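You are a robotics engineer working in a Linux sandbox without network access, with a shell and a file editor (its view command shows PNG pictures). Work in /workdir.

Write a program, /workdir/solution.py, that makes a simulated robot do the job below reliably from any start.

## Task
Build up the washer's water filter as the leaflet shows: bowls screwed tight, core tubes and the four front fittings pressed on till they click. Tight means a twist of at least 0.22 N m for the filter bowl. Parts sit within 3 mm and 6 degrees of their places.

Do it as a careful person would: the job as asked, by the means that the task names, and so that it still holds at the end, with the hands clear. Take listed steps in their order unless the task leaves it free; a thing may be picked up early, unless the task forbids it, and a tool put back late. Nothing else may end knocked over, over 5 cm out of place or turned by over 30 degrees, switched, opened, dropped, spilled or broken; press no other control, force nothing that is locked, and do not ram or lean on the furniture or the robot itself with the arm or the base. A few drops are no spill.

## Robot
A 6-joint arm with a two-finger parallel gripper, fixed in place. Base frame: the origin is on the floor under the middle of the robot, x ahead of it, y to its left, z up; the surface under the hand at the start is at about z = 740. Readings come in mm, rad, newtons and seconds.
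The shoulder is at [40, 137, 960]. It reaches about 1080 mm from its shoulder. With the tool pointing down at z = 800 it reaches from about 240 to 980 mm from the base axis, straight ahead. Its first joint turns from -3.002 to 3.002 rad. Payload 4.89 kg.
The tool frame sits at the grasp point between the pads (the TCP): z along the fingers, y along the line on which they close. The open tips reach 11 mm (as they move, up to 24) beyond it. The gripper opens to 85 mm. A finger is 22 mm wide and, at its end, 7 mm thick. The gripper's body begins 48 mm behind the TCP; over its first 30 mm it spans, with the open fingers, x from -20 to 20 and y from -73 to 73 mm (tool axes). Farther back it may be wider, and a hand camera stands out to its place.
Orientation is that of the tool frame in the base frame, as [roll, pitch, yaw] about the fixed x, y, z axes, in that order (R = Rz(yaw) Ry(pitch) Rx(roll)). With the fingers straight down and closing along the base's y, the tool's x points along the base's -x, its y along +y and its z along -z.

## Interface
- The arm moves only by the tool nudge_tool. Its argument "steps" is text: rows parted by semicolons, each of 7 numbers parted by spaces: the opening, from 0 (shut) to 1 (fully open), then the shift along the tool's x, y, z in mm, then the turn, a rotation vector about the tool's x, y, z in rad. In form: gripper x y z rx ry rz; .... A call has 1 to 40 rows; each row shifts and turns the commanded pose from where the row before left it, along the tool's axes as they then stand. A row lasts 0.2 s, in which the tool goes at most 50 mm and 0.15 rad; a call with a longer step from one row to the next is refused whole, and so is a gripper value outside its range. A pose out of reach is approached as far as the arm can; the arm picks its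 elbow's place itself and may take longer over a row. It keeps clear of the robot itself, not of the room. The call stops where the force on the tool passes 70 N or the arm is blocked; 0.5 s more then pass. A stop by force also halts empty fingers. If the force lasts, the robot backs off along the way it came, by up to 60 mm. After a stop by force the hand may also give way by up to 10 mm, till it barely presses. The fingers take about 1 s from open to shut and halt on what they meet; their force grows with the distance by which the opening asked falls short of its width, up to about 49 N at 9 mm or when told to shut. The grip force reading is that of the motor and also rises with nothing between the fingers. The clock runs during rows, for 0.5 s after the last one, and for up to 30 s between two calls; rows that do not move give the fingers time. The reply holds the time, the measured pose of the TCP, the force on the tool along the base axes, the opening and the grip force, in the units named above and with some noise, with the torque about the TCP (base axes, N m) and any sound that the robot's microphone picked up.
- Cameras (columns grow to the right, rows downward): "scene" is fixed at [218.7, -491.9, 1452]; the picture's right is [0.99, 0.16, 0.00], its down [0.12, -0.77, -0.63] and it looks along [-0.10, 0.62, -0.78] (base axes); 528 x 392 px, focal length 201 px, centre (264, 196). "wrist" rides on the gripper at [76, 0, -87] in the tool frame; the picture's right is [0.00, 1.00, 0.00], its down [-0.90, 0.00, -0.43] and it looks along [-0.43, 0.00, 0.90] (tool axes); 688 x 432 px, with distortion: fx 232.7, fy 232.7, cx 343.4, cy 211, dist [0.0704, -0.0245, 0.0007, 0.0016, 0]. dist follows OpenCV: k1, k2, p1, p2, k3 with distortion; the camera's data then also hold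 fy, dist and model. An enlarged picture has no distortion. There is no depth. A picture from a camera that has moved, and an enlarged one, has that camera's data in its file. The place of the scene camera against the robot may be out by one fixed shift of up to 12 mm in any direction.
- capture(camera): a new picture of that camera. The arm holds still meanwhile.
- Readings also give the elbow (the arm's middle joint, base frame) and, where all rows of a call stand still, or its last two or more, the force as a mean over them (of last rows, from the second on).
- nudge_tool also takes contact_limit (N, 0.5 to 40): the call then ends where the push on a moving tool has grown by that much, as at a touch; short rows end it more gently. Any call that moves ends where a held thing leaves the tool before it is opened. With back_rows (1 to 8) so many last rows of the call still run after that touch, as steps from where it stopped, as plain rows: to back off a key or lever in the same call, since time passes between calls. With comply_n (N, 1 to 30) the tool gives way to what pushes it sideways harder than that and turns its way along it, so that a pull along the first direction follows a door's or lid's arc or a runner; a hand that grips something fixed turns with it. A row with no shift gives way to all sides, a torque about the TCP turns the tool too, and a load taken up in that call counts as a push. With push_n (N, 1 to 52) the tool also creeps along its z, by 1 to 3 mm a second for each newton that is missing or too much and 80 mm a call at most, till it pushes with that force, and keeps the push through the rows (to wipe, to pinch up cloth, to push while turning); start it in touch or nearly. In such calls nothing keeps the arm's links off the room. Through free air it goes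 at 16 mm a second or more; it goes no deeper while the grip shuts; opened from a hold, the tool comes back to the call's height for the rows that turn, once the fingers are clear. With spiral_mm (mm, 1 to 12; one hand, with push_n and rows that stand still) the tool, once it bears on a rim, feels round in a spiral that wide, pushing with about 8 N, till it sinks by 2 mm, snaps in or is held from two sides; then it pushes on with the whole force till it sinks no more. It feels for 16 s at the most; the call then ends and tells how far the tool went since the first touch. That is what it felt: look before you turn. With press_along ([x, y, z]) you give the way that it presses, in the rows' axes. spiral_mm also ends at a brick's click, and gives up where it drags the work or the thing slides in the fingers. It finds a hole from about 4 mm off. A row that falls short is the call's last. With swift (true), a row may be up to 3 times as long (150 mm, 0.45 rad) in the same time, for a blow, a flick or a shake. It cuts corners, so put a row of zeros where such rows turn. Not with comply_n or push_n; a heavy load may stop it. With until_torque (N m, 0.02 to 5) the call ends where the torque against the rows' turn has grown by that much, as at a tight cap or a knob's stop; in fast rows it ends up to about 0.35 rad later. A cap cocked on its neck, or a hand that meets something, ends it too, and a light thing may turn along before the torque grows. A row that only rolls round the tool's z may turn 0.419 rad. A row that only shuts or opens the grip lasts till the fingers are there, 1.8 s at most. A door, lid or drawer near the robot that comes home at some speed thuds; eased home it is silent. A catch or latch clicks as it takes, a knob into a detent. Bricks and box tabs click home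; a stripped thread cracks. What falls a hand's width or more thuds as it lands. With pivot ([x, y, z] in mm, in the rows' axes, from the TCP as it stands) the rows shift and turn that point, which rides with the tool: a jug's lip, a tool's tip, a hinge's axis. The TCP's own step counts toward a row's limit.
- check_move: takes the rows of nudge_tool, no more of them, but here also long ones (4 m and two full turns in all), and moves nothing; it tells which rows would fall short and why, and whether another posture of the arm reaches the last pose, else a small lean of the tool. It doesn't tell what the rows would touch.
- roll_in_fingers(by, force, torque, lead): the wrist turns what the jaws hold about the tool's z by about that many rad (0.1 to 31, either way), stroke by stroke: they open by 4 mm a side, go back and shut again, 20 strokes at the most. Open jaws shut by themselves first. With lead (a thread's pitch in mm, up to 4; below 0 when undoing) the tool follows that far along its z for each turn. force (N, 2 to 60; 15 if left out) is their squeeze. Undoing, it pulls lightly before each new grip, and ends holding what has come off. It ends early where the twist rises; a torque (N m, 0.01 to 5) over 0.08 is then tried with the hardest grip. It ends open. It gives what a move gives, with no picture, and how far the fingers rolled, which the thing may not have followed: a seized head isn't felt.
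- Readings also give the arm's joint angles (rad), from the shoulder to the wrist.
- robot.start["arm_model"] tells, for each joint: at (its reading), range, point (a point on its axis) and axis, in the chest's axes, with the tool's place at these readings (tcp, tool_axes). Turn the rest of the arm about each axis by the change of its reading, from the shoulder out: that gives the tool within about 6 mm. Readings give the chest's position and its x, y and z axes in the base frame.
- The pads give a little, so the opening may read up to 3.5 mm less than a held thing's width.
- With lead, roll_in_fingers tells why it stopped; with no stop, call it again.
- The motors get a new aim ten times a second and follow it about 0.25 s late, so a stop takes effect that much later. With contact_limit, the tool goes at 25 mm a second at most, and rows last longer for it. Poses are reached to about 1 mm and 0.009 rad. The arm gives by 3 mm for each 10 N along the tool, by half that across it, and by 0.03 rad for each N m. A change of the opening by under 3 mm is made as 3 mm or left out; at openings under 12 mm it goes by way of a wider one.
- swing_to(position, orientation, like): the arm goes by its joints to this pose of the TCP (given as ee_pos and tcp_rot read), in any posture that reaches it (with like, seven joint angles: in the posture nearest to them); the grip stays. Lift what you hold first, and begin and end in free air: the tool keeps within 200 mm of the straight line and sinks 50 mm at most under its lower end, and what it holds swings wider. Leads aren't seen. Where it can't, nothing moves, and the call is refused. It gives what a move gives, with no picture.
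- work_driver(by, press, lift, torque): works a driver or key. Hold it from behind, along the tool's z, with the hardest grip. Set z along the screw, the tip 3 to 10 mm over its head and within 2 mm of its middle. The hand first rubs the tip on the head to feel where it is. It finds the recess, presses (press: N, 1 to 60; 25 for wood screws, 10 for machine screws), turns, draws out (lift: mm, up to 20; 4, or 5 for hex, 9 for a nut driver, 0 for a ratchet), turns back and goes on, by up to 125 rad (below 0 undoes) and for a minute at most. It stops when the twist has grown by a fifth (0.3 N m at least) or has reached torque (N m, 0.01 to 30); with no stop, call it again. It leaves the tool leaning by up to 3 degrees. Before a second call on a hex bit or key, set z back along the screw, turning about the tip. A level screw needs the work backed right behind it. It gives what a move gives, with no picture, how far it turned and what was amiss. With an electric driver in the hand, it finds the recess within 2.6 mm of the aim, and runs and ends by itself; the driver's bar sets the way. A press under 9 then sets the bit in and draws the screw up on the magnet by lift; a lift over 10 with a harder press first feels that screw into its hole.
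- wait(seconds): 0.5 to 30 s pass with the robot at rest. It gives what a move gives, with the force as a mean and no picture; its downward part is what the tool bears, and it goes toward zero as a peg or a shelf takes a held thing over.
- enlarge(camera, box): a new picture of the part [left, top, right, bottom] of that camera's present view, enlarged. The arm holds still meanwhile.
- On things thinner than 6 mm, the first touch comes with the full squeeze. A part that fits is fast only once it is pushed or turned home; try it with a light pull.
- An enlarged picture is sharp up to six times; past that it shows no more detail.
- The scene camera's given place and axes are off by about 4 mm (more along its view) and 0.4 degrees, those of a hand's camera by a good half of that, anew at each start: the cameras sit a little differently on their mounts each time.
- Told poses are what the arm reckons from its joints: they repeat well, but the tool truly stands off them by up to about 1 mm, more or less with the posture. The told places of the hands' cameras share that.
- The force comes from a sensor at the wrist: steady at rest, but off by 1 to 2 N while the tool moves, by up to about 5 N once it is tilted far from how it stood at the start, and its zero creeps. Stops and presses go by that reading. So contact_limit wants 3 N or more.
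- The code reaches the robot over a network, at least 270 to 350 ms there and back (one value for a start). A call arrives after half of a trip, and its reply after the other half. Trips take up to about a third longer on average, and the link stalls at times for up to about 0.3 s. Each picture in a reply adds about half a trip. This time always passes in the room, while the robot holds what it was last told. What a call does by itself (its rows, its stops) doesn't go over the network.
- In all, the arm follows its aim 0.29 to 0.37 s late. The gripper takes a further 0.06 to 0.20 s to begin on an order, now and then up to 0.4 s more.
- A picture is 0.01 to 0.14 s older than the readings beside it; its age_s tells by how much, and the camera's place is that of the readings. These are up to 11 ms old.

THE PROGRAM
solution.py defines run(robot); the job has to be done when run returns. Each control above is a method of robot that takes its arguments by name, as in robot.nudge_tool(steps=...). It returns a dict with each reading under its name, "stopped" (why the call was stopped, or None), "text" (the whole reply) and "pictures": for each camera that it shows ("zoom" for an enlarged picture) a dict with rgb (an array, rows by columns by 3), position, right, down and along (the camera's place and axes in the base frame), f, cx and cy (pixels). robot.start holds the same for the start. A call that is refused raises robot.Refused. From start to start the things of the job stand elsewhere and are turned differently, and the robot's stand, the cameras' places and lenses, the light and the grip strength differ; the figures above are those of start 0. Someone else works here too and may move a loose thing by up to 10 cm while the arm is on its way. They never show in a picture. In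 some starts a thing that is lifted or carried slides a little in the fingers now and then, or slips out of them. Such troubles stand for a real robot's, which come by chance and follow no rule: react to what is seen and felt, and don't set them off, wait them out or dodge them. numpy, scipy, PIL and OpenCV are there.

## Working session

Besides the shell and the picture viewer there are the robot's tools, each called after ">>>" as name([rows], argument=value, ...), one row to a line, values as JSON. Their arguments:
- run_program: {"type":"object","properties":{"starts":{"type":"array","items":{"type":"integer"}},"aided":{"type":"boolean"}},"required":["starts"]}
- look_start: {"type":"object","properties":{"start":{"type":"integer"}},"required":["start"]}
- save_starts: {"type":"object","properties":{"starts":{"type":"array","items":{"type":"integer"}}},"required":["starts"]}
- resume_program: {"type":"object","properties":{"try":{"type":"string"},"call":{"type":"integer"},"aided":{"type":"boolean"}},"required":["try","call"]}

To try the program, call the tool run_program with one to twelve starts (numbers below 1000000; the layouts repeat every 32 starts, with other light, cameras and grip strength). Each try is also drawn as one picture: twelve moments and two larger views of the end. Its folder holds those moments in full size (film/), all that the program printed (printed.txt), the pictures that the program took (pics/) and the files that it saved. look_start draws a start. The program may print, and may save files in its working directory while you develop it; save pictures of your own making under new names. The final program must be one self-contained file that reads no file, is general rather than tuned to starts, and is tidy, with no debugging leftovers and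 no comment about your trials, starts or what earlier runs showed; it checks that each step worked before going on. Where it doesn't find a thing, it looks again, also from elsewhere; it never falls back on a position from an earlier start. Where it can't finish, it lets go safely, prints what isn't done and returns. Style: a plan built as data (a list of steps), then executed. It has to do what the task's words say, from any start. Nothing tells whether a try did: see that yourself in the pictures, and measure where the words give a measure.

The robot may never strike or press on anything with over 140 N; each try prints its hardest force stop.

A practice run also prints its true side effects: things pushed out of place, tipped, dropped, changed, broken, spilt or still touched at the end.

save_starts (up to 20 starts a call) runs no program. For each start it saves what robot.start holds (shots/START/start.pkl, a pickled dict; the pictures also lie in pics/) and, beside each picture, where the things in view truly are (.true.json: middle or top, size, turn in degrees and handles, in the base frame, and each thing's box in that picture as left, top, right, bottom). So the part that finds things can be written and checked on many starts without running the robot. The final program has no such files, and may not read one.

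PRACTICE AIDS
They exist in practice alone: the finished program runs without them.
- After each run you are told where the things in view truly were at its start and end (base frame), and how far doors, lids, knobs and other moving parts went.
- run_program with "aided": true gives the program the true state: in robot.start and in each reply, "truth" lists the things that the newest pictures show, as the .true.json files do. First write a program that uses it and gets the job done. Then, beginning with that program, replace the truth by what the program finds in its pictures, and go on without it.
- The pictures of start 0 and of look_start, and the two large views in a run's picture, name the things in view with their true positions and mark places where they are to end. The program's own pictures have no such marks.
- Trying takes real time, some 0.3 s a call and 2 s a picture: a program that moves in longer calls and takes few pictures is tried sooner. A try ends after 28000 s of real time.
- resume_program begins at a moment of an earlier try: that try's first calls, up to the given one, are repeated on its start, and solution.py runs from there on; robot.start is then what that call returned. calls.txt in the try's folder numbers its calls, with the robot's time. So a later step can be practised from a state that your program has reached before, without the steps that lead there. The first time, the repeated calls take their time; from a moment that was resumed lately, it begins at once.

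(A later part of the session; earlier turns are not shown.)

```bash
cd /workdir && cat src/d_arm.py src/e_scene.py
```

```text
# ---------------------------------------------------------------------- moving

class Trouble(Exception):
    """Something did not go as it should."""


class Arm:
    """Moves the hand to poses in the base frame and keeps track of the commanded one."""

    def __init__(self, robot):
        self.robot, self.reading = robot, robot.start
        self.camera = Camera(robot.start)
        self.opening = min(robot.start['opening'], FULL_OPENING)
        self.aim, self.axes = self.tcp, self.tool
        self.held = None    # the part in the fingers, in the tool's frame
        self.heard = ''

    @property
    def tcp(self):
        return np.array(self.reading['ee_pos'], float)

    @property
    def tool(self):
        return measured_axes(self.reading)

    @property
    def force(self):
        return np.array(self.reading['ft_force'], float)

    def in_hand(self):
        return self.held.moved(self.tcp, self.tool)

    def nudge(self, poses, opening=None, **options):
        """One call with a row for each pose; tells whether it ran to its end."""
        self.opening = self.opening if opening is None else min(opening, FULL_OPENING)
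        chain = [(self.aim, self.axes), *poses]
        rows = [(self.opening / FULL_OPENING, *((end - start) @ before),
                 *Rotation.from_matrix(before.T @ after).as_rotvec())
                for (start, before), (end, after) in zip(chain, poses)]
        self.reading = self.robot.nudge_tool(
            steps='; '.join(' '.join(f'{value:.5f}' for value in row) for row in rows), **options)
        self.aim, self.axes = poses[-1]
        text = self.reading['text']
        stopped = self.reading['stopped'] or 'out of reach' in text
        row = re.search(r'stopped in row (\d+)', text)
        if row and "row's line" in text:
            (start, _), (end, self.axes) = chain[int(row[1]) - 1:int(row[1]) + 1]
            along = unit(end - start + 1e-9)
            self.aim = start + along * ((self.tcp - start) @ along)
        elif stopped or np.linalg.norm(self.aim - self.tcp) > 25:
            self.aim, self.axes, stopped = self.tcp, self.tool, True
        self.listen()
        return not stopped

    def listen(self):
        self.heard += ' '.join(re.findall(r'heard: (.*)', self.reading['text']))
        if self.held and (not self.grips(self.held) or 'left the tool' in self.reading['text']):
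            raise Trouble(f'the {self.held.kind.name} slipped from the fingers')

    def grips(self, part):
        return self.reading['opening'] > part.kind.width - 6

    def move(self, *waypoints, step=40.0, opening=None, **options):
        """Goes straight from one (place, axes) to the next; tells whether nothing stopped it."""
        poses = [pose for start, end in zip([(self.aim, self.axes), *waypoints], waypoints)
                 for pose in glide(start, end, step)]
        return all(self.nudge(poses[row:row + 40], opening, **options)
                   for row in range(0, len(poses), 40))

    def shift(self, offset, **options):
        return self.move((self.aim + offset, self.axes), **options)

    def go(self, *waypoints, opening=None):
        """Moves through free air and comes to rest, taking up any drift of the commanded pose."""
        place, axes = goal = waypoints[-1]
        if not self.move(*waypoints, goal, goal, opening=opening):
            raise Trouble(f"the arm was stopped: {self.reading['stopped'] or 'out of reach'}")
        twist = Rotation.from_matrix(axes @ self.tool.T).magnitude()
        if np.linalg.norm(place - self.tcp) > 1.8 or twist > 0.012:
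            self.aim, self.axes = self.tcp, self.tool
            self.move(goal, goal, goal)
        if np.linalg.norm(place - self.tcp) > 5:
            raise Trouble('the arm did not get where it was sent')

    def grip(self, opening):
        self.nudge([(self.aim, self.axes)], opening)

    def clasp(self, part):
        """Shuts the fingers on a part; opens them again if they hold something else."""
        before = self.opening
        self.grip(0)
        if -3.5 < self.reading['opening'] - part.kind.width < 2:
            self.held = part.relative_to(self.tcp, self.tool)
            self.held.foot[1] = -part.kind.beside
            if part.kind.beside:
                self.held.foot[0] = 0
        else:
            self.grip(before)
        return self.held is not None

    def rest(self, rows=2, **options):
        return self.nudge([(self.aim, self.axes)] * rows, **options)

    def roll(self, **options):
        self.reading = self.robot.roll_in_fingers(**options)
        self.aim, self.axes = self.tcp, self.tool
        self.opening = min(self.reading['opening'], FULL_OPENING)
        self.listen()

    def look(self, points=None):
        """An enlarged picture of these points, or else of the view ahead of the fingers."""
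        box = ([int(edge) for edge in np.tile(self.camera.size, 2) * (0.11, 0, 0.89, 0.78)]
               if points is None else self.camera.box(self.tcp, self.tool, points))
        reply = self.robot.enlarge(camera='wrist', box=box)
        return View(self.camera, reply['pictures']['zoom'], self.reading)


# ----------------------------------------------------------- what stands where

@dataclass(frozen=True)
class Step:
    """One part to go onto the head."""
    kind: Kind
    spot: tuple             # its place, along the head's x and y
    entry: float            # the height of its foot as it meets what it goes onto
    home: float             # the height of its foot in the end
    fastening: str          # 'lay', 'slip', 'click' or 'screw'

    def __str__(self):
        return f'{self.kind.name} at {self.spot[0]:+.0f} mm along the head'


class Scene:
    """What is known of the head, the parts on it and the things that stand about."""

    def __init__(self):
        self.head = None
        self.leaflet = None
        self.mounted = []   # the steps whose parts are on the head
        self.loose = []     # the parts that stand or lie about
        self.fixtures = []  # points on rails, and on whatever else the fingertips met
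        self.bare = np.zeros((0, 2))

    def in_place(self, step, height=None):
        return Part(step.kind, on_pose(self.head, (*step.spot, height or step.home)))

    def parts(self, besides=None):
        return [part for part in self.loose if part is not besides] + [
            self.in_place(step) for step in self.mounted if step is not besides]

    def loose_of(self, kind):
        return [part for part in self.loose if part.kind is kind]

    def cylinders(self, besides=None):
        return head_cylinders(self.head) + [
            cylinder for part in self.parts(besides) for cylinder in part.cylinders]

    def over_plate(self, points):
        return (abs(seen_from(self.head, points)[..., :2]) < PLATE_HALF).all(-1)

    def explains(self, points, colour):
        """At which of the points something known may be what shows this colour."""
        known = [self.over_plate(points) & (colour == 'blue')]
        if self.leaflet is not None:
            along, behind, _ = seen_from(self.leaflet, points).T
            known.append((behind > 0) & (abs(along) < LEAFLET_HALF + behind))
        return np.any(known + [part.covers(points) for part in self.parts()], axis=0)

    def work(self, besides=None):
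        """Points on the head, the parts and their fixtures."""
        plate = np.mgrid[-1:1:28j, -1:1:15j, 1:2].reshape(3, -1).T * [*PLATE_HALF, PLATE - 3.5]
        points = [on_pose(self.head, plate), *self.fixtures]
        for foot, axes, low, high, radius in self.cylinders(besides):
            points += [foot + (height * UP + radius * circle(20)) @ axes.T
                       for height in (*np.arange(high + 3, low, -9), low)]
            points.append(foot + (high * UP + radius / 2 * circle(8)) @ axes.T)
        return np.concatenate(points)

    def obstacles(self, besides=None):
        """Points on everything that the hand has to keep off."""
        if self.leaflet is None:
            return self.work(besides)
        along, height = np.mgrid[-LEAFLET_HALF:LEAFLET_HALF:41j, TABLE:LEAFLET_TOP:34j]
        sheet = np.dstack([along, LEAFLET_SLOPE * (height - TABLE), height]).reshape(-1, 3)
        return np.concatenate([self.work(besides), on_pose(self.leaflet, sheet)])

    def tallest(self, start, end, within=230):
        """The height of the tallest work near the way from start to end."""
        if self.head is None:
            return TABLE + 200
        points, way = self.work(), (end - start)[:2]
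        offsets = points[:, :2] - start[:2]
        along = (offsets @ way / (way @ way + 1e-9)).clip(0, 1)
        near = np.linalg.norm(offsets - along[:, None] * way, axis=1) < within
        return points[near, 2].max(initial=PLATE)

    def free_places(self, near):
        """Bare places on the table that are easily reached and have room, the nearest first."""
        places = self.bare[abs(np.linalg.norm(self.bare - SHOULDER[:2], axis=1) - 640) < 160]
        for part in self.loose:
            places = places[np.linalg.norm(places - part.middle[:2], axis=1) > 110]
        return places[np.linalg.norm(places - near[:2], axis=1).argsort()]


# ------------------------------------------------------------ planning the hand

def clearance(points, tcp, tool, opening):
    """How far hand and wrist stay from these points, and all but the fingers from the table.

    More than 15 mm counts as 15."""
    local = (points[np.linalg.norm(points - tcp, axis=1) < 200] - tcp) @ tool
    boxes, bends = hand_boxes(opening), wrist_links(tcp, tool[:, 2])[1]
    outside = np.maximum(boxes[:, :1] - local, local - boxes[:, 1:]).clip(0)
    return min(np.linalg.norm(outside, axis=2).min(initial=15),
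               lowest(boxes[6:], tcp, tool) - TRAY, bends[:, 2].min() - WRIST_RADIUS - TRAY,
               np.linalg.norm(points - bends[:, None], axis=2).min(initial=999) - WRIST_RADIUS)


def lowest(boxes, tcp, tool):
    """The height of the lowest corner of these boxes of the hand."""
    return tcp[2] + (boxes * tool[2]).min(1).sum(1).min()


def grasp_point(part, tool, slide=0.0):
    """Where the TCP goes to take a part with the hand turned like this.

    slide shifts the grip towards the part's foot."""
    low, high = part.kind.grip
    half, axis = (high - low) / 2, part.axes[:, 2]
    cosine, sine = -axis @ tool[:, 2], axis @ tool[:, 0]
    dip = max(half * abs(cosine) + 11 * abs(sine) - half, 0) * (1 if cosine > -0.5 else -1)
    tcp = (part.foot + (low + half + dip - slide) * axis + part.kind.beside * tool[:, 1]
           - (fingertip(part.kind.width) - half) * tool[:, 2])
    if part.lean > 0.5 and abs(sine) > 0.4:
        overshoot = half * abs(sine) + 11 * abs(cosine)
        tcp -= max(overshoot - min(part.kind.width / 2 - 1, 8), 0) * unit(tool[:, 2] + cosine * axis)
    return tcp


def resting_tilt(tilt):
    """For a grip at this tilt to a part's axis: the quarter turns that the part is off upright
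    when it is put down as near to upright as the table allows, and the hand's tilt then."""
    return next((abs(quarters), tilt + quarters * np.pi / 2) for quarters in (0, 1, -1, 2, -2)
                if LEAST_TILT < tilt + quarters * np.pi / 2 < MOST_TILT)


def open_width(part):
    return part.kind.width + (10 if part.kind is RING or part.lean > 0 else 18)


def headroom(part):
    """How far the hand rises from a grip until its fingertips are well over the part."""
    kind = part.kind
    return 10 + (kind.height - kind.grip[0] if part.lean < 0.2
                 else np.hypot(kind.height * part.axes[2, 2], 2 * kind.radius))


def approach(tool):
    """The way out of a grip: the steepest that keeps a part between the fingers."""
    return unit(UP - tool[2, 1] * tool[:, 1])


def grips_on(part):
    """The grips on a part that the arm reaches and the table allows: (cost, TCP, axes, part)."""
    kind = part.kind
    tilts = [0.15 * count for count in range(-17, 16) if abs(count) != 1] + [np.pi]
    for way in (part, part.reversed()) if kind.reversible else (part,):
        axis = way.axes[:, 2]
        frame = turn(np.arctan2(axis[1], axis[0]) * UP) @ turn([0, way.lean, 0])
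        for tilt, spin in product(tilts, np.radians(np.arange(0, 360, 6))):
            tool = frame @ tool_axes(spin, tilt)
            lean = np.arccos(np.clip(-tool[2, 2], -1, 1))
            if lean > -LEAST_TILT or abs(tool[2, 1]) > 0.5:
                continue
            regrips = 1 + resting_tilt(tilt)[0] if tilt else 0
            for slide in (0, 15, 30) if kind.height > 60 and way.lean > 0.5 else (0,):
                tcp = grasp_point(way, tool, slide)
                tips = lowest(hand_boxes(open_width(way))[:6], tcp, tool)
                if (tips > max(way.bottom - 3, TABLE - 2) and within_reach(tcp, tool)
                        and within_reach(tcp + 60 * UP, tool)):
                    cost = (20 * regrips + 8 * min(abs(tilt), 1.5) + 12 * lean + 0.1 * slide
                            + 2 * abs(arm_posture(tcp, tool)[0]) + 30 * abs(tool[2, 1]) * bool(tilt))
                    yield cost, tcp, tool, way


def choose_grasp(part, points):
    """The simplest grip on a part that is clear of the points: the TCP less its foot, the axes.

    A reversible part is turned end for end if that serves."""
    best, least = None, np.inf
    for cost, tcp, tool, way in sorted(grips_on(part), key=lambda grip: grip[0]):
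        if cost - 15 > least:
            break
        room = clearance(points, tcp, tool, open_width(way))
        cost += 30 * (room < 2) - room
        if room > 0 and cost < least:
            best, least = (tcp, tool, way), cost
    if best is None:
        raise Trouble(f'no way to take the {part.kind.name}')
    tcp, tool, way = best
    part.foot, part.axes = way.foot, way.axes
    return tcp - part.foot, tool


def choose_rest(held, places, points):
    """A pose of the hand that puts a held part on the table, as near to upright as can be."""
    _, tilt = resting_tilt(np.arctan2(-held.axes[0, 2], -held.axes[2, 2]))
    for place, amiss in product(places[::25], sorted(np.radians(np.arange(-150, 151, 30)), key=abs)):
        tool = tool_axes(bearing(place) + amiss, tilt)
        part = held.moved(np.zeros(3), tool)
        tcp = np.array([*(place - part.middle[:2]), TABLE - part.bottom])
        if (within_reach(tcp, tool) and within_reach(tcp + 120 * UP, tool)
                and clearance(points, tcp + 15 * UP, tool, held.kind.width + 18) > 14):
            return tcp, tool
    raise Trouble('no free place on the table')


def way_up(place, axes, height):
    """Waypoints from a pose up to a height: straight up, then inwards where the reach ends."""
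    waypoints, top = [], place
    while top[2] < height and within_reach(top + 5 * UP, axes):
        top = top + 5 * UP
    if top[2] > place[2]:
        waypoints.append((top, axes))
    if top[2] < height:
        top, inwards = np.array([*top[:2], height]), unit((SHOULDER - top) * [1, 1, 0])
        while arm_posture(top, axes)[1] < 0:
            top = top + 5 * inwards
        waypoints.append((top, axes))
    return waypoints
```

```bash
cd /workdir && cat src/f_job.py src/g_plan.py
```

```text
# --------------------------------------------------------------------- the job

TIGHT = 0.35                # N m; the task asks for 0.22 at least
HARDEST_PUSH = 54.0
BORNE_OUT = 0.4             # the least share of a part's edges that a close picture must show


class Job:
    def __init__(self, robot, plan):
        self.arm, self.scene, self.plan = Arm(robot), Scene(), plan

    # ---- getting about

    def travel(self, place, axes, opening=None):
        """Goes to a pose in free air, over everything that stands on the way."""
        arm = self.arm
        hanging = 20 + (np.linalg.norm(arm.held.surroundings(0), axis=1).max() if arm.held else 5)
        leaning = max(axes[2, 2], arm.axes[2, 2]) > -0.8
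        height = self.scene.tallest(arm.aim, place, 380 if leaning else 230) + hanging + 20
        way = way_up(arm.aim, arm.axes, height)
        if way and opening not in (None, arm.opening):
            arm.go(*way)
            way = []
        arm.go(*way, *way_up(place, axes, height)[::-1], (place, axes), opening=opening)

    def lower(self, depth, step):
        """Goes down by depth at the most; tells whether it touched something."""
        return depth > 0.2 and not self.arm.shift(-depth * UP, step=step, contact_limit=4)

    # ---- looking

    def find_head(self):
        """Finds the head, and calibrates the camera's mount and white on it."""
        for azimuth in (0.4, 0, 0.8, -0.4, 1.2):
            self.travel(SHOULDER + 650 * heading(azimuth) + 90 * UP, tool_axes(azimuth),
                        FULL_OPENING)
            pose, score = spot_head(self.arm.look())
            if score > 0.45 and self.calibrate(pose):
                return
        raise Trouble('the filter head was not found')

    def calibrate(self, pose):
        camera, middle, views = self.arm.camera, bearing(pose), []
        for *offset, yaw in ((0, 0, 950, -2.1), (0, 0, 880, -1.05), (0, -100, 950, 0),
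                             (-60, 100, 950, 0), (50, 0, 950, 0), (0, 0, 880, 1.05),
                             (0, 0, 950, 2.1)):
            self.arm.go((on_pose((*pose[:2], middle), offset), tool_axes(middle + yaw)))
            views.append(self.arm.look(head_surroundings(pose)))
        camera.correction = np.zeros(6)
        values, shares = align(views, MountModel(camera), [*pose, *camera.correction],
                               (10, 10, 0.1, 4, 4, 4, 0.008, 0.008, 0.008),
                               (10, 8, 6, 4, 3, 2, 1, 0.7, 0.7))
        if not np.median(shares) > 0.6:
            return False
        self.scene.head = values[:3]
        paint = on_pose(values, (*NECKS[0], PLATE) + np.mean(PAINT_RADII) * circle(48))
        whites = [view.sample(view.project(paint))[view.sees(paint, self.scene.cylinders())]
                  for view in views]
        camera.gain = (WHITE / np.median(np.concatenate(whites), axis=0)).astype(np.float32)
        return True

    def track_head(self):
        """Measures the head anew from where the hand is: it lies loose on the table."""
        scene = self.scene
        view = self.arm.look(head_surroundings(scene.head))
        parts = scene.parts() + ([self.arm.in_hand()] if self.arm.held else [])
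        model = HeadModel(cylinder for part in parts for cylinder in part.cylinders)
        fits = [align([view], model, scene.head, (5, 5, 0.04), windows)
                for windows in ((2, 1.5, 1, 0.7), (12, 8, 6, 4, 3, 2, 1, 0.7))]
        pose, (share,) = max(fits, key=lambda fit: np.nan_to_num(fit[1][0]))
        if not share > BORNE_OUT:
            raise Trouble('the head is not where it was')
        scene.head = pose

    def survey(self, sideways=0.0):
        """Looks over the table from three arcs and notes every part that is still to go on."""
        scene, views = self.scene, []
        middle = np.arctan2(*(scene.head[:2] - SHOULDER[:2])[::-1]) + sideways
        for distance, tilt, sweep in ((560, 0, np.linspace(0.6, -0.6, 5)),
                                      (710, 0.15, np.linspace(-0.7, 0.7, 6)),
                                      (850, 0.35, np.linspace(0.5, -0.6, 6))):
            for azimuth in middle + sweep:
                self.travel(SHOULDER + distance * heading(azimuth) + 30 * UP,
                            tool_axes(azimuth, tilt), FULL_OPENING)
                views.append(self.arm.look())
        grid = level_grid(scene.head, 560, GRID_STEP)
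        first = not len(scene.bare)
        scene.bare = bare_places(views, grid)
        if first:
            scene.leaflet = spot_leaflet(views, grid)
        wanted = [step.kind for step in self.plan if step not in scene.mounted]
        before, scene.loose = scene.loose, []
        for part in find_standing(views, wanted, grid, scene):
            part.foot[2] = min(levels(part.kind), key=lambda level: abs(level - part.foot[2]))
            if first and part.foot[2] in (TRAY, RAIL) or any(
                    other.kind is part.kind and other.lean == 0
                    and np.linalg.norm(other.foot[:2] - part.foot[:2]) < 4 for other in before):
                scene.loose.append(part)
        for kind in dict.fromkeys(wanted):
            self.round_up(kind, wanted.count(kind), views, grid)

    def round_up(self, kind, count, views, grid):
        """Goes after the parts of a kind that have left their places, until it has this many."""
        scene = self.scene
        if len(scene.loose_of(kind)) < count:
            for merit, hint in find_strays(views, kind, grid, scene, 6)[:count + 2]:
                if (merit > 0.02 and len(scene.loose_of(kind)) < count
                        and not any(part.covers(hint.middle) for part in scene.loose_of(kind))):
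                    self.examine(hint)

    def examine(self, hint):
        """Looks from four sides at where a part may be; notes and gives it if it is there."""
        scene, views, points = self.scene, [], self.scene.obstacles()
        for amiss in (-1.7, -0.6, 0.6, 1.7):
            tool = tool_axes(bearing(hint.middle) + amiss)
            wanted = hint.middle + 80 * tool[:, 0]
            height = max(scene.tallest(wanted, scene.in_place(self.plan[0]).foot), wanted[2] + 50) + 45
            for tcp in np.linspace([*wanted[:2], height], [*scene.head[:2], height], 21):
                if within_reach(tcp, tool) and clearance(points, tcp, tool, FULL_OPENING) > 14:
                    break
            self.travel(tcp, tool, FULL_OPENING)
            views.append(self.arm.look(hint.middle + 80 * circle(8)))
        grid = level_grid(hint.middle, 75, GRID_STEP)
        for merit, part in find_strays(views, hint.kind, grid, scene, 2)[:1]:
            if merit > 0.2:
                scene.loose.append(right_way_round(views, part))
                return scene.loose[-1]
        return None

    def refit_loose(self, part, view):
        """Updates a loose part from a close view, which must bear it out."""
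        fitted, share = fit_part([view], part, self.scene.cylinders(besides=part),
                                 (4, 4, 0.1, *RIGID), CLOSE_WINDOWS)
        if not share > BORNE_OUT:
            raise Trouble(f'the {part.kind.name} is not where it was')
        part.foot = fitted.foot

    def check_neighbours(self, view):
        for part in self.scene.loose:
            fitted, share = fit_part([view], part, self.scene.cylinders(besides=part),
                                     (2, 2, 1, *RIGID), (2, 1.5, 1))
            whole = view.sees(part.surroundings(3), self.scene.cylinders(besides=part)).mean() > 0.9
            if whole and share < 0.33:
                raise Trouble(f'the {part.kind.name} is not where it was')

    def refit_held(self):
        """Measures how the part sits in the fingers; it may have slid down in them."""
        arm, part = self.arm, self.arm.in_hand()
        sliding = part.moved(-12 * UP, np.eye(3))
        view = arm.look(np.concatenate([part.surroundings(8), sliding.surroundings(8)]))
        fits = [fit_part([view], part.moved(slide * arm.tool[:, 2], np.eye(3)), (),
                         (part.kind.play, 2 * part.kind.play, 3, 0.003, 0.003), CLOSE_WINDOWS[1:],
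                         frame=arm.tool, pivot=np.mean(part.kind.grip))
                for slide in (0, 5, 10, 15, 20)]
        part, share = max(fits, key=lambda fit: np.nan_to_num(fit[1]))
        if not share > BORNE_OUT:
            raise Trouble(f'the {part.kind.name} sits askew in the fingers')
        arm.held = part.relative_to(arm.tcp, arm.tool)

    def inspect(self, step):
        """How high the step's part stands on its place; None if it is not seen there."""
        scene = self.scene
        scene.mounted = [other for other in scene.mounted if other is not step] + [step]
        top = max(step.home + step.kind.height, step.entry) + 10
        for offset in ((0, 0, 40), (40, 0, 70), (-40, 0, 70)):
            axes = self.axes_over(step)
            self.travel(scene.in_place(step, top).foot + offset @ turn(scene.head[2] * UP).T, axes)
            self.track_head()
            view = self.arm.look(scene.in_place(step, step.home + 6).surroundings(14))
            fits = [fit_part([view], scene.in_place(step, height), scene.cylinders(besides=step),
                             (step.kind.play, step.kind.play, 3, *RIGID), CLOSE_WINDOWS[1:])
                    for height in step.home + np.array([0, 8, 16])]
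            part, share = max(fits, key=lambda fit: np.nan_to_num(fit[1]))
            if share > BORNE_OUT and (step.kind is TUBE or colour_match([view], part) > 0.1):
                return part.foot[2]
        scene.mounted.remove(step)
        return None

    def axes_over(self, step, angle=0.0):
        """Upright axes of the hand over a place, with the camera before the head if it can be."""
        part, points = self.scene.in_place(step), self.scene.obstacles(besides=step)
        points = points[(np.linalg.norm(points[:, :2] - part.foot[:2], axis=1) > 35)
                        & (points[:, 2] > NECK_TOP + 5)]
        options = []
        for amiss in sorted(np.radians(np.arange(-180, 180, 5)), key=abs):
            tool = tool_axes(self.scene.head[2] + np.pi / 2 + angle + amiss)
            tcp = grasp_point(part, tool)
            if abs(arm_posture(tcp, tool)[0]) < ROLL_LIMIT - 0.05:
                room = clearance(points, tcp, tool, step.kind.width + 10)
                options.append((min(room, 6) - 2 * abs(amiss), tool))
        return max(options, key=lambda option: option[0])[1]

    # ---- taking and putting down

    def fetch(self, step):
        """Takes a part for this step along its axis, first standing it somewhere handy if need be."""
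        arm, scene = self.arm, self.scene
        for sideways in (0.12, -0.12):
            if not scene.loose_of(step.kind):
                self.survey(sideways)
        if not scene.loose_of(step.kind):
            raise Trouble(f'no {step.kind.name} was found')
        part = min(scene.loose_of(step.kind),
                   key=lambda part: (part.lean == 0, np.linalg.norm(part.foot - SHOULDER)))
        for _ in range(6):
            self.take(part)
            if arm.held.axes[2, 2] < -0.995:
                return
            stood, part = part.lean < 0.1, self.put_down()
            if not stood:
                scene.loose.remove(part)
                if not (part := self.examine(part)):
                    break
        raise Trouble(f'the {step.kind.name} would not stand up')

    def take(self, part):
        """Grips a loose part and lifts it, in another way if the fingers meet something."""
        arm, scene = self.arm, self.scene
        for _ in range(4):
            if self.close_on(part, self.hover(part)):
                scene.loose.remove(part)
                arm.shift(25 * UP, step=8)
                return
            tips = [(0, side * (arm.opening / 2 + 4), fingertip(arm.opening)) for side in (-1, 1)]
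            scene.fixtures.append(arm.tcp + tips @ arm.tool.T)
            arm.shift(headroom(part) * approach(arm.axes), step=8)
        raise Trouble(f'the fingers do not get at the {part.kind.name}')

    def hover(self, part):
        """Brings the open fingers just over a loose part, looking at it on the way.

        Gives the way from the part's foot to where the TCP is to take it."""
        arm, scene = self.arm, self.scene
        for look in (True, False):
            offset, tool = choose_grasp(part, scene.obstacles(besides=part))
            rise = headroom(part) * approach(tool)
            over = part.foot + offset + rise
            height = max(over[2] + 40, scene.tallest(over, over) + 45)
            self.travel(*[(over, tool), *way_up(over, tool, height)][-1], open_width(part))
            if look:
                view = arm.look()
                self.refit_loose(part, view)
                self.check_neighbours(view)
                if part.lean > 0.05 or abs(part.foot[2] - RAIL) > 2:
                    break
                scene.fixtures.append(rail_under(view, part))
        if not arm.move((part.foot + offset + rise, tool), step=5, contact_limit=4):
            raise Trouble(f'something is in the way over the {part.kind.name}')
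        self.refit_loose(part, arm.look(part.surroundings(14)))
        return offset

    def close_on(self, part, offset):
        """Goes down round the part and shuts the fingers; tells whether they hold it."""
        arm, grasp = self.arm, part.foot + offset
        arm.move((grasp + headroom(part) * approach(arm.axes), arm.axes))
        if not arm.move((grasp, arm.axes), step=3, contact_limit=4):
            if arm.tcp[2] > grasp[2] + 3:
                return False
            grasp[2] = arm.tcp[2] + fingertip(part.kind.width) - fingertip(arm.opening)
        self.refit_loose(part, arm.look(part.surroundings(10)))
        arm.shift(np.array([*(part.foot + offset)[:2], grasp[2]]) - arm.tcp, step=3, contact_limit=6)
        return arm.clasp(part)

    def put_down(self):
        """Puts the held part on a free place of the table; gives it as it rests there."""
        arm, scene = self.arm, self.scene
        tcp, tool = choose_rest(arm.held, scene.free_places(arm.tcp), scene.obstacles())
        self.travel(tcp + 35 * UP, tool)
        if not self.lower(55, step=2):
            raise Trouble('the table was not felt')
        part = arm.in_hand()
        if part.lean < 0.1:
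            part = Part(part.kind, np.array([*part.foot[:2], TABLE]))
        self.let_go(open_width(part))
        scene.loose.append(part)
        arm.shift(headroom(part) * UP, step=8)
        return part

    def let_go(self, opening):
        """Eases off until the hand bears on nothing, and opens it."""
        arm = self.arm
        if np.linalg.norm(arm.aim - arm.tcp) > 1.5:
            arm.move((arm.tcp + 0.1 * (arm.aim - arm.tcp), arm.axes), step=4)
        arm.held = None
        arm.grip(opening)

    # ---- mounting

    def line_up(self, step, gap):
        """Measures head and held part, and holds the part's foot a gap over its entry."""
        self.refit_held()
        self.track_head()
        self.centre(step, step.entry + gap)

    def centre(self, step, height):
        for _ in range(2):
            error = self.scene.in_place(step, height).foot - self.arm.in_hand().foot
            if np.linalg.norm(error[:2]) > 0.4 or abs(error[2]) > 1:
                if not self.arm.shift(error, step=4, contact_limit=4):
                    return

    def bring(self, step):
        """Carries the held part over its place and lowers it until it rests."""
        arm, axes = self.arm, self.axes_over(step)
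        self.travel(self.scene.in_place(step, step.entry + 32).foot - axes @ arm.held.foot, axes)
        self.line_up(step, 4)
        arm.heard = ''
        if step.fastening == 'lay':
            self.line_up(step, 4)
            if not self.lower(10, step=1):
                raise Trouble('the neck was not felt')
            self.centre(step, arm.in_hand().foot[2])
            return
        for feel_round in (False, True):
            if feel_round:
                arm.shift((step.entry + 12 - min(arm.in_hand().foot[2], step.entry)) * UP, step=4)
                self.line_up(step, 3)
            if self.slide_on(step):
                return
        arm.rest(3, push_n=8, spiral_mm=3)
        if not self.slide_on(step):
            raise Trouble(f'the {step.kind.name} does not go onto its place')

    def slide_on(self, step):
        """Lowers the part, slowly at each rim, until it rests; tells whether it got past them."""
        last_rim = NECK_TOP if step.fastening == 'screw' else step.entry
        stages = [(step.entry - 4, 1.2), (step.home + 5, 4), (step.home - 3, 1.2)]
        if step.fastening == 'screw':
            stages[1] = (last_rim + 3, 4)
        enough = last_rim - 1.5 if step.fastening == 'screw' else step.home + 5
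        for height, pace in stages:
            while self.lower((before := self.arm.in_hand().foot[2]) - height, pace):
                reached = self.arm.in_hand().foot[2]
                if reached < enough or before - reached < 1:
                    return reached < enough
        return True

    def press(self, force, depth):
        """Pushes down in short steps, giving way sideways, until a click, a force or a depth."""
        arm = self.arm
        unloaded, start = arm.force, arm.tcp[2]
        while 'snap' not in arm.heard and arm.force[2] < force and start - arm.tcp[2] < depth:
            sideways = (0.12 * (arm.force - unloaded)[:2]).clip(-1, 1)
            if not arm.shift(np.array([*sideways, -2]), step=1.2):
                break

    def screw(self):
        """Turns the bowl that is between the fingers down its thread until it is tight."""
        for _ in range(3):
            self.arm.roll(by=24, force=25, torque=TIGHT, lead=3)
            if 'torque asked' in self.arm.reading['text']:
                return True
        return False

    def fasten(self, step):
        """Fastens the held part and leaves it; tells whether the fastening was felt to take."""
        arm, fast = self.arm, True
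        if step.fastening == 'click':
            self.press(HARDEST_PUSH, depth=8)
            fast = 'snap' in arm.heard
        elif step.fastening == 'slip':
            self.press(8, depth=6)
        self.let_go(step.kind.width + 8)
        self.scene.mounted.append(step)
        if step.fastening == 'screw':
            fast = self.screw()
        arm.shift(headroom(self.scene.in_place(step)) * UP, step=8)
        return self.push_ring_down(step) if step.fastening == 'lay' else fast

    def press_from_above(self, step, height):
        """Presses on a part's top with the shut fingertips; tells whether it clicked."""
        arm = self.arm
        top = self.scene.in_place(step, height + step.kind.height + fingertip(0)).foot
        self.travel(top + 15 * UP, self.axes_over(step), 0)
        arm.heard = ''
        self.lower(20, step=2)
        self.press(HARDEST_PUSH, depth=height - step.home + 4)
        arm.shift(30 * UP, step=8)
        return 'snap' in arm.heard

    def push_ring_down(self, step):
        """Strokes a ring down its neck with both fingertips; tells whether they got down."""
        arm, opening = self.arm, 2 * NECK_RADIUS + 2.5
        home = self.scene.in_place(step, step.home + 4 + fingertip(opening)).foot
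        for angle in np.radians((0, 90, 45, -45)):
            self.travel(home + 35 * UP, self.axes_over(step, angle), opening)
            for _ in range(3):
                self.lower(arm.aim[2] - home[2] + 1, step=2)
                if arm.tcp[2] < home[2] + 2:
                    arm.shift(35 * UP, step=8)
                    return True
                self.press(7, depth=3)
            arm.shift(20 * UP, step=8)
        return False

    def take_hold(self, step, height):
        """Grips a part that stands on its place again."""
        arm, part, axes = self.arm, self.scene.in_place(step, height), self.axes_over(step)
        grasp = grasp_point(part, axes)
        self.travel(grasp + headroom(part) * UP, axes, step.kind.width + 10)
        if self.lower(headroom(part), step=3) and arm.tcp[2] > grasp[2] + 3:
            raise Trouble(f'the fingers met something beside the {step.kind.name}')
        if not arm.clasp(part):
            raise Trouble(f'the fingers did not close on the {step.kind.name}')
        self.scene.mounted.remove(step)

    def advance(self, step, height):
        """Mounts a part, or has another go at one that stands at this height on its place."""
        if height is None:
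            self.fetch(step)
        elif step.fastening == 'lay':
            return self.push_ring_down(step)
        elif step.fastening == 'click':
            return self.press_from_above(step, height)
        else:
            self.take_hold(step, height)
        if height is None or step.fastening == 'slip':
            self.bring(step)
        return self.fasten(step)

    def carry_out(self, step):
        """Does one step and checks it; tells whether it is done."""
        height, fast, troubled = None, False, False
        for _ in range(8):
            try:
                if troubled:
                    height, troubled = self.recover(step), False
                fast = self.advance(step, height) or (fast and height is not None)
                height = self.inspect(step)
                if height is None:
                    raise Trouble(f'the {step.kind.name} is not on its place')
                if fast and height < step.home + 3:
                    return True
                print(f'{step}: not home yet')
            except Trouble as trouble:
                print(f'{step}: {trouble}')
                troubled = True
        return False

    def make_safe(self):
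        """Backs off upwards and puts down whatever the hand still holds."""
        arm = self.arm
        held, arm.held = arm.held, None
        arm.shift(20 * UP, step=5)
        if held and arm.grips(held):
            arm.held = held
            self.put_down()

    def recover(self, step):
        """Frees the hand and finds everything anew; gives the height of a part on its place."""
        self.make_safe()
        self.stand_off()
        try:
            self.track_head()
        except Trouble:
            self.scene.head = spot_head(self.arm.look())[0]
            self.track_head()
        height = self.inspect(step)
        self.survey()
        return height

    def stand_off(self):
        head = self.scene.head
        self.travel(np.array([*head[:2], 1000]), tool_axes(bearing(head)), FULL_OPENING)


def head_surroundings(pose):
    return on_pose(pose, [(x, y, PLATE) for x in (-145, 145) for y in (-78, 78)])


# -------------------------------------------------------------------- the plan

TUBE_TOP = 849.0
PLAN = [
    *(Step(RING, neck, NECK_TOP, PLATE, 'lay') for neck in NECKS),
    *(Step(TUBE, neck, 782, PLATE, 'click') for neck in NECKS),
    *(Step(kind, neck, TUBE_TOP, PLATE, 'slip')
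      for kind, neck in zip((SEDIMENT, CARBON, RESIN), NECKS)),
    *(Step(CAP, neck, TUBE_TOP, 840, 'slip') for neck in NECKS),
    *(Step(BOWL, neck, 854, 774, 'screw') for neck in NECKS),
    Step(GAUGE, PINS[1], PIN_TOP, NUT_TOP, 'click'),
    Step(WHEEL, PINS[2], PIN_TOP, NUT_TOP, 'click'),
    Step(INLET, PINS[0], PIN_TOP, NUT_TOP, 'click'),
    Step(OUTLET, PINS[3], PIN_TOP, NUT_TOP, 'click'),
]


def run(robot):
    job, left = Job(robot, PLAN), list(PLAN)
    try:
        job.find_head()
        job.survey()
        while left and job.carry_out(left[0]):
            left.pop(0)
        job.make_safe()
        job.stand_off()
    except (Trouble, robot.Refused) as trouble:
        print(f'stopped: {trouble}')
    print('not done: ' + '; '.join(map(str, left)) if left else 'the filter is built up')
```

```bash
cd /workdir && cat dev/h_log.py dev/build.sh dev/data.py dev/ed.py /tmp/t_find.py dev/h_drop.py dev/resume.py; ls dev runs | head -120
```

```text
# ---- development logging
import pickle, traceback
_L=open('log.txt','w'); _N=[0]; _T=[[]]; _V=[]
def _log(*a): _L.write(' '.join(map(str,a))+'\n'); _L.flush()
np.set_printoptions(precision=2,suppress=True,linewidth=200)
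class _R:
    def __init__(s,r): s.r=r; s.start=r.start; s.Refused=r.Refused; s.t=0
    def __getattr__(s,k):
        def f(**kw):
            import sys
            who=[]; fr=sys._getframe(1)
            while fr and len(who)<3:
                if fr.f_code.co_name not in('nudge','move','go','shift','<genexpr>','look','<listcomp>') : who.append(fr.f_code.co_name)
                fr=fr.f_back
            r=getattr(s.r,k)(**kw); _N[0]+=1
            if r.get('truth'): _T[0]=r['truth']
            if k=='enlarge': _log(f'#{_N[0]} look',who[0]); return r
            s.t=r['t']
            ex=[l for l in r['text'].split('\n') if l.split(':')[0] not in ('t','ee_pos','tcp_rot','ft_force','wrist_torque','opening','grasp_force','joint angles','elbow','chest position','chest axes',"joints allow a turn about the tool's z of") and not l.startswith('mean')]
            ex=' | '.join(ex).replace("the force on the tool changed by as much as was asked; the commanded pose now lies on the row's line, as far along as the tool got",'TOUCH')
            _log(f"#{_N[0]} {r['t']:.0f}s",'<'.join(who),r['ee_pos'],'F',r['ft_force'],'o',r['opening'],ex[:330])
            return r
        return f
def _true(kind,foot):
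    c=[t for t in _T[0] if t['name']==kind.name]
    if not c: return ''
    t=min(c,key=lambda t:np.linalg.norm(np.array([*t['centre'][:2],t['foot_top_z'][0]])-foot))
    return f"true-est {np.array([*t['centre'][:2],t['foot_top_z'][0]])-foot} tilt {t['tilt']}"
_fit=fit_part
def fit_part(views,part,others,spread,windows,**k):
    import sys
    p,sh=_fit(views,part,others,spread,windows,**k); who=sys._getframe(1).f_code.co_name
    if who in('refit_held','inspect'): who='~'+who
    if who not in('find_standing','fit_freely') and not(who=='check_neighbours' and not sh<.4): _log('     fit',who,part.kind.name,p.foot,'moved',p.foot-part.foot,f'lean {np.degrees(p.lean):.1f} share {sh:.2f} col {colour_match(views,p):.2f}',_true(part.kind,p.foot) if sh>.4 else '')
    return p,sh
_align=align
def align(views,model,guess,spread,windows):
    v,sh=_align(views,model,guess,spread,windows)
    if isinstance(model,HeadModel): _log('     head',v[:2],f'{np.degrees(v[2]):.2f}',v[3:],sh)
    return v,sh
_find=find_standing
def find_standing(views,wanted,*a):
    F=_find(views,wanted,*a); _log('     found',len(F),'of',len(wanted),[(p.kind.name[:8],*p.foot.round().tolist()) for p in F]); return F
_strays=find_strays
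def find_strays(views,kind,*a):
    F=_strays(views,kind,*a); _log('     strays',kind.name,[(round(float(m),2),*p.middle.round().tolist(),round(np.degrees(p.lean))) for m,p in F[:4]],_truec(kind,F[0][1].middle) if F else ''); return F
def _truec(kind,c):
    L=[t for t in _T[0] if t['name']==kind.name]
    if not L: return ''
    t=min(L,key=lambda t:np.linalg.norm(t['centre']-c)); return f"true-est {t['centre']-c} tilt {t['tilt']}"
_cg=choose_grasp
def choose_grasp(part,points):
    o,tool=_cg(part,points); a=part.axes[:,2]@tool
    _log('     grasp',part.kind.name,f'part lean {np.degrees(part.lean):.0f} tilt {np.degrees(np.arctan2(-a[0],-a[2])):.0f} hand lean {np.degrees(np.arccos(min(1,-tool[2,2]))):.0f} roll {arm_posture(part.foot+o,tool)[0]:.1f} room {clearance(points,part.foot+o,tool,open_width(part)):.1f}'); return o,tool
_look=Arm.look
def look(s,points=None):
    v=_look(s,points); _V.append((_N[0],v.tcp,v.opening,s.camera.correction,s.camera.gain)); return v
Arm.look=look
_co=Job.carry_out
def carry_out(s,step):
    _log('=====',step,'call',_N[0]); ok=_co(s,step); _log('     done',ok,_true(step.kind,s.scene.in_place(step).foot))
    pickle.dump((s.scene.head,_V),open('views.pkl','wb')); return ok
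Job.carry_out=carry_out
_print=print
def print(*a): _print(f'#{_N[0]}',*[x if 'Trace' in x else x[:130] for x in a]); _log('!!!',*a)
_run=run
def run(robot):
    try: _run(_R(robot))
    except Exception: print(traceback.format_exc()[-900:])
_S={}; _J=[None]
def _snap():
    j=_J[0]
    if j is None or j.scene.head is None: return
    p=lambda q:(q.kind.name,q.foot.tolist(),q.axes.tolist())
    _S[_N[0]]=dict(cam={k:np.array(v).tolist() for k,v in vars(j.arm.camera).items()},head=j.scene.head.tolist(),mounted=[PLAN.index(s) for s in j.scene.mounted],loose=[p(q) for q in j.scene.loose],held=j.arm.held and p(j.arm.held),bare=j.scene.bare[::4].tolist(),opening=j.arm.opening,extra={'fixtures':list(j.scene.fixtures),'leaflet':j.scene.leaflet})
_ji=Job.__init__
def _jinit(s,*a): _ji(s,*a); _J[0]=s
Job.__init__=_jinit
_ga=_R.__getattr__
def _ga2(s,k):
    _snap(); return _ga(s,k)
_R.__getattr__=_ga2
_run2=run
def run(robot):
    _run2(robot); pickle.dump(_S,open('states.pkl','wb'))
#!/bin/bash
# build.sh [extra files]: sol.py = sources; solution.py = sources + extras
cd /workdir; cat src/*.py > dev/sol.py; cat src/*.py "$@" > solution.py
import sys,pickle,time,glob; sys.path.insert(0,'/workdir/dev')
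import sol
from sol import *
np.set_printoptions(precision=2,suppress=True,linewidth=170)
STARTS=[0,1,2,4,5,11,13,15,19,21,24,28]
def load(s):
    S,D,T=pickle.load(open(f'/workdir/runs/022_start{s}/data.pkl','rb'))
    cam=Camera(S); V={k:[View(cam,p,r) for t,r,p in D if t==k] for k in('spot','cal','survey')}
    try: x=np.load(f'/tmp/cal{s}.npy'); cam.correction=x[3:]
    except OSError:
        g,_=spot_head(V['spot'][0])
        x,sup=align(V['cal'],MountModel(cam),[*g,0,0,0,0,0,0],[10,10,.1,4,4,4,.008,.008,.008],(10,8,6,4,3,2,1,.7,.7)); np.save(f'/tmp/cal{s}.npy',x)
    U=[]
    for t in T:
        if not any(u['name']==t['name'] and np.linalg.norm(np.subtract(u['centre'],t['centre']))<20 for u in U): U.append(t)
    return cam,V,x[:3],U
def save(name,ims,cols):
    ims=[np.clip(i,0,255).astype(np.uint8) for i in ims]; ims=[np.dstack([i]*3) if i.ndim==2 else i for i in ims]
    h=max(i.shape[0] for i in ims); w=max(i.shape[1] for i in ims)
    ims=[np.pad(i,((0,h-i.shape[0]),(0,w-i.shape[1]),(0,0))) for i in ims]
    while len(ims)%cols: ims.append(ims[0]*0)
    cv2.imwrite(name,np.vstack([np.hstack(ims[i:i+cols]) for i in range(0,len(ims),cols)])[...,::-1])
K=[RING,TUBE,SEDIMENT,CARBON,RESIN,CAP,BOWL,GAUGE,WHEEL,INLET,OUTLET]; KN={k.name:k for k in K}
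def whiten(cam,V,h):
    pts=on_pose(h,(*NECKS[0],PLATE)+32.7*circle(48))
    cam.gain=WHITE/np.median(np.concatenate([v.sample(v.project(pts[v.sees(pts,head_cylinders(h))])) for v in V]),0)
def load_close(s):
    S,D=pickle.load(open(f'/workdir/runs/023_start{s}/data.pkl','rb'))
    cam=Camera(S); V={}
    for t,r,p in D: V.setdefault(t,[]).append(View(cam,p,r)); V[t][-1].raw=p['rgb']
    g,_=spot_head(V.pop('spot')[0]); C=V.pop('cal')
    x,sup=align(C,MountModel(cam),[*g,0,0,0,0,0,0],[10,10,.1,4,4,4,.008,.008,.008],(10,8,6,4,3,2,1,.7,.7)); whiten(cam,C,x)
    return V
def draw(v,model,values,crop=True,size=300,raw=None):
    im=np.ascontiguousarray(getattr(v,'raw',v.image)).astype(np.uint8).copy()
    L,_=model.edges(values,v); px=v.project(model.place(values,L))
    if not len(px): return im[:size,:size]
    c=(px.min(0)+px.max(0))/2; h=(px.max(0)-px.min(0)).max()*.62; k=size/2/h
    im=cv2.warpAffine(im,np.array([[k,0,size/2-k*c[0]],[0,k,size/2-k*c[1]]]),(size,size),flags=cv2.INTER_CUBIC)
    for u,w in (px-c)*k+size/2: cv2.circle(im,(int(u*16),int(w*16)),14,(255,0,255),-1,cv2.LINE_AA,4)
    return im
def load_run(run,who=None):
    """views of a logged run: list of (call, who, View, log lines that follow)"""
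    import json,re
    d=f'/workdir/runs/{run}/'; s=int(run.split('start')[1])
    _,V=pickle.load(open(d+'views.pkl','rb')); fs=sorted(glob.glob(d+'pics/*_zoom.png'),key=lambda f:int(f.split('/')[-1].split('_')[0]))
    js=json.load(open(d+'pics/000_wrist.json')); L=open(d+'log.txt').read().split('\n')
    looks=[i for i,l in enumerate(L) if re.match(r'#\d+ look',l)]; out=[]
    import os,copy
    if os.path.exists(d+'states.pkl'):
        st=next(iter(pickle.load(open(d+'states.pkl','rb')).values())); c0=Camera.__new__(Camera)
        for k,v in st['cam'].items(): setattr(c0,k,np.array(v))
    else: c0=Camera(pickle.load(open(f'/workdir/shots/{s}/start.pkl','rb')))
    for (n,tcp,op,cor,gain),f,i in zip(V,fs[len(fs)-len(looks):],looks):
        w=L[i].split()[2]; rest=[]
        for l in L[i+1:]:
            if l[:1]=='#': break
            rest.append(l)
        if who and not who(n,w,rest): continue
        cam=copy.copy(c0); cam.correction,cam.gain=cor,gain
        p=json.load(open(f[:-3]+'json')); p['rgb']=cv2.imread(f)[...,::-1]
        v=View(cam,p,{'ee_pos':tcp,'opening':op}); v.raw=p['rgb']; out.append((n,w,v,rest))
    return out
def unpack(cam,d):
    v=View.__new__(View); vars(v).update(d); v.raw=v.image; v.image=v.image.astype(np.float32); v.camera=cam; return v
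def load_drops(run):
    D=pickle.load(open(f'/workdir/runs/{run}/drops.pkl','rb')); cam=Camera.__new__(Camera); vars(cam).update(D['cam'])
    D['survey']=[unpack(cam,d) for d in D['survey']]
    for d in D['drops']: d['views']=[unpack(cam,x) for x in d['views']]
    D['known']=[Part(KN[n],f) for n,f in D['known']]
    return D
import glob
def sub(a,b):
    hits=[f for f in sorted(glob.glob('/workdir/src/*.py')) for _ in range(open(f).read().count(a))]
    assert len(hits)==1,(a,hits)
    s=open(hits[0]).read(); open(hits[0],'w').write(s.replace(a,b))
def between(a,z,b):
    """replace from the start of a up to (not including) z"""
    hits=[f for f in sorted(glob.glob('/workdir/src/*.py')) for _ in range(open(f).read().count(a))]
    assert len(hits)==1,(a,hits)
    s=open(hits[0]).read(); i=s.index(a); j=s.index(z,i+len(a)) if z else len(s)
    open(hits[0],'w').write(s[:i]+b+s[j:])
import sys; sys.path.insert(0,'/workdir/dev')
from data import *
for s in STARTS:
    cam,V,h,U=load(s); whiten(cam,V['cal'],h); sc=Scene(); sc.head=h; g=level_grid(h,560,GRID_STEP)
    t=time.time(); F=find_standing(V['survey'],[st.kind for st in PLAN],g,sc); t=time.time()-t
    L=spot_leaflet(V['survey'],g); sc.leaflet=L; sc.loose=F
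    row=np.mean([p.foot[:2]@[.7071,.7071] for p in F if p.kind in(SEDIMENT,CARBON,RESIN)])
    for p in F: p.foot[2]=min(levels(p.kind),key=lambda l:abs(l-p.foot[2]))
    G=[]; t2=time.time()
    for p in F:
        try: o,tool=choose_grasp(p,sc.obstacles(p)); a=UP@tool
        except Trouble: G.append(("NO WAY",p.foot.round())); continue
        if -a[2]<.999: G.append((p.kind.name[:6],round(np.degrees(np.arctan2(-a[0],-a[2]))),round(arm_posture(p.foot+o,tool)[0],1),round(clearance(sc.obstacles(p),p.foot+o,tool,open_width(p)))))
    print(s,len(F),[k.name for k in K if sum(p.kind is k for p in F)<sum(t.kind is k for t in PLAN)],round(t),'leaflet',L is not None and (round(L[:2]@[.7071,.7071]-row),round(np.degrees(L[2]))),round(time.time()-t2),[tuple(map(str,x)) for x in G].__str__().replace("'",''),flush=True)

def run(robot):
    r=_R(robot); job=Job(r,PLAN); arm,sc=job.arm,job.scene
    job.find_head(); job.survey()
    rng=np.random.default_rng(int(sc.head[0]*1000)); D=[]; first=[(p.kind.name,p.foot.copy()) for p in sc.loose]
    pack=lambda v:dict(image=np.clip(v.image,0,255).astype(np.uint8),**{k:x for k,x in vars(v).items() if k not in('image','camera')})
    steps=[PLAN[i] for i in (0,3,int(rng.integers(6,9)),9,12,15,16,17,18)]
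    for step in steps:
        try:
            job.fetch(step)
            goal=sc.in_place(step).foot; share=rng.uniform(.15,1.0); spot=arm.tcp+share*(goal-arm.tcp)
            for _ in range(30):
                if all(np.linalg.norm((spot-d['centre'])[:2])>90 for d in D): break
                spot=arm.tcp+rng.uniform(.15,1)*(goal-arm.tcp)+rng.normal(0,50,3)
            h=sc.tallest(arm.aim,goal)+40+arm.tcp[2]-arm.in_hand().foot[2]; way=unit((goal-arm.tcp)*[1,1,0]); spot[2]=h
            job.travel(spot-way*70,arm.axes); w=arm.held.kind.width; arm.held=None
            pace=rng.uniform(15,35); d=(way*pace)@arm.axes
            rows=[f'{o/85:.3f} {d[0]:.2f} {d[1]:.2f} {d[2]:.2f} 0 0 0' for o in (w+14,)*5]
            arm.reading=r.nudge_tool(steps='; '.join(rows)); arm.aim,arm.axes=arm.tcp,arm.tool; arm.opening=w+14
            job.travel(np.array([*spot[:2],1020]),tool_axes(bearing(spot)),85); arm.look()
            c=[t for t in _T[0] if t['name']==step.kind.name and not any(n==t['name'] and np.linalg.norm(f[:2]-t['centre'][:2])<2 for n,f in first)]
            if not c: print(step.kind.name,'not seen',spot.round()); continue
            t=c[0]; c=np.array(t['centre']); V=[]
            for a in (-1.6,-.55,.55,1.6):
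                tool=tool_axes(bearing(c)+a); z=sc.tallest(c,c)+45
                job.travel(*way_up(c+45*tool[:,0],tool,max(z,c[2]+80))[-1],85)
                V.append(pack(arm.look(c+70*np.concatenate([circle(8),circle(8)+.5*UP]))))
            t=min([u for u in _T[0] if u['name']==t['name']] or [t],key=lambda u:np.linalg.norm(u['centre']-c))
            D.append(dict(kind=step.kind.name,centre=np.array(t['centre']),truth=t,views=V,spot=spot))
            _print(step.kind.name,'off',(np.array(t['centre'])-spot)[:2].round(),'z',t['foot_top_z'],'tilt',t['tilt'])
        except Trouble as e:
            _print(step.kind.name,e); arm.held=None; arm.grip(60); arm.shift(60*UP,step=8)
    S=[]; lk=arm.look; known=[(p.kind.name,p.foot.copy()) for p in sc.loose]
    def look(p=None): v=lk(p); S.append(pack(v)); return v
    arm.look=look; job.survey()
    pickle.dump(dict(cam=vars(arm.camera),head=sc.head,drops=D,survey=S,known=known),open('drops.pkl','wb'))
"""resume.py run call body.py : solution.py = sources + log + state + body (defines test(job))"""
import sys,pickle,os,subprocess,base64,zlib,numpy as np
sys.path.insert(0,'/workdir/dev')
run,call,body=sys.argv[1],int(sys.argv[2]),sys.argv[3]
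subprocess.run(['/workdir/dev/build.sh','dev/h_log.py'])
import sol
d=f'/workdir/runs/{run}/'
if os.path.exists(d+'states.pkl'):
    S=pickle.load(open(d+'states.pkl','rb')); st=S[call]
else:
    s=int(run.split('start')[1]); start=pickle.load(open(f'/workdir/shots/{s}/start.pkl','rb'))
    cam=sol.Camera(start); head,V=pickle.load(open(d+'views.pkl','rb')); cam.correction,cam.gain=V[-1][3],V[-1][4]
    for l in open(d+'log.txt'):
        if l[0]=='#' and int(l[1:].split()[0])>call: break
        if l.startswith('     head'):
            w=l.replace('[',' ').replace(']',' ').split(); head=np.array([float(w[1]),float(w[2]),np.radians(float(w[3]))])
    st=dict(cam={k:np.array(v).tolist() for k,v in vars(cam).items()},head=head.tolist(),mounted=[],loose=[],held=None,bare=[],opening=None,extra={})
blob=base64.b64encode(zlib.compress(pickle.dumps(st))).decode()
open('/workdir/solution.py','a').write(f'''
import base64,zlib
_ST=pickle.loads(zlib.decompress(base64.b64decode("{blob}")))
def _cam(s,start):
    for k,v in _ST['cam'].items(): setattr(s,k,np.array(v))
    s.gain=s.gain.astype(np.float32)
Camera.__init__=_cam
def run(robot):
    _N[0]={call}; r=_R(robot); job=Job(r,PLAN); K={{s.kind.name:s.kind for s in PLAN}}
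    p=lambda q:Part(K[q[0]],np.array(q[1]),np.array(q[2]))
    sc=job.scene; sc.head=np.array(_ST['head']); sc.mounted=[PLAN[i] for i in _ST['mounted']]; sc.loose=[p(q) for q in _ST['loose']]
    sc.bare=np.array(_ST['bare']).reshape(-1,2); job.arm.held=_ST['held'] and p(_ST['held']); vars(sc).update(_ST['extra'])
    if _ST['opening'] is not None: job.arm.opening=_ST['opening']
    try: test(job)
    except Exception: print(traceback.format_exc()[-900:])
    pickle.dump(_S,open('states.pkl','wb'))
'''+open(body).read())
dev:
base.py
base2.py
base3.py
build.sh
data.py
ed.py
h_close.py
h_drop.py
h_log.py
h_survey.py
mont.py
resume.py
seg.py
seg.sh
sol.py
stats.py
v.py
vis.py

runs:
002_start1
004_start0
005_start0
006_start0
007_start0
008_start0
009_start0
010_start0
011_start0
012_start0
013_start0
013_start2
013_start3
013_start4
013_start5
013_start6
014_start0
015_start0
016_start0
017_start0
018_start0
019_start0
020_start0
021_start1
021_start2
021_start3
021_start4
021_start5
021_start6
022_start0
022_start1
022_start11
022_start13
022_start15
022_start19
022_start2
022_start21
022_start24
022_start28
022_start4
022_start5
023_start0
023_start21
024_start0
024_start4
025_start0
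025_start1
025_start19
025_start21
025_start4
025_start5
026_start19
027_start19
027_start2
027_start4
027_start7
028_start19
029_start19
030_start19
030_start4
031_start10
031_start12
031_start14
031_start16
031_start17
031_start18
031_start20
031_start22
031_start3
031_start6
031_start8
031_start9
032_start1
032_start13
032_start14
032_start2
032_start20
032_start5
```

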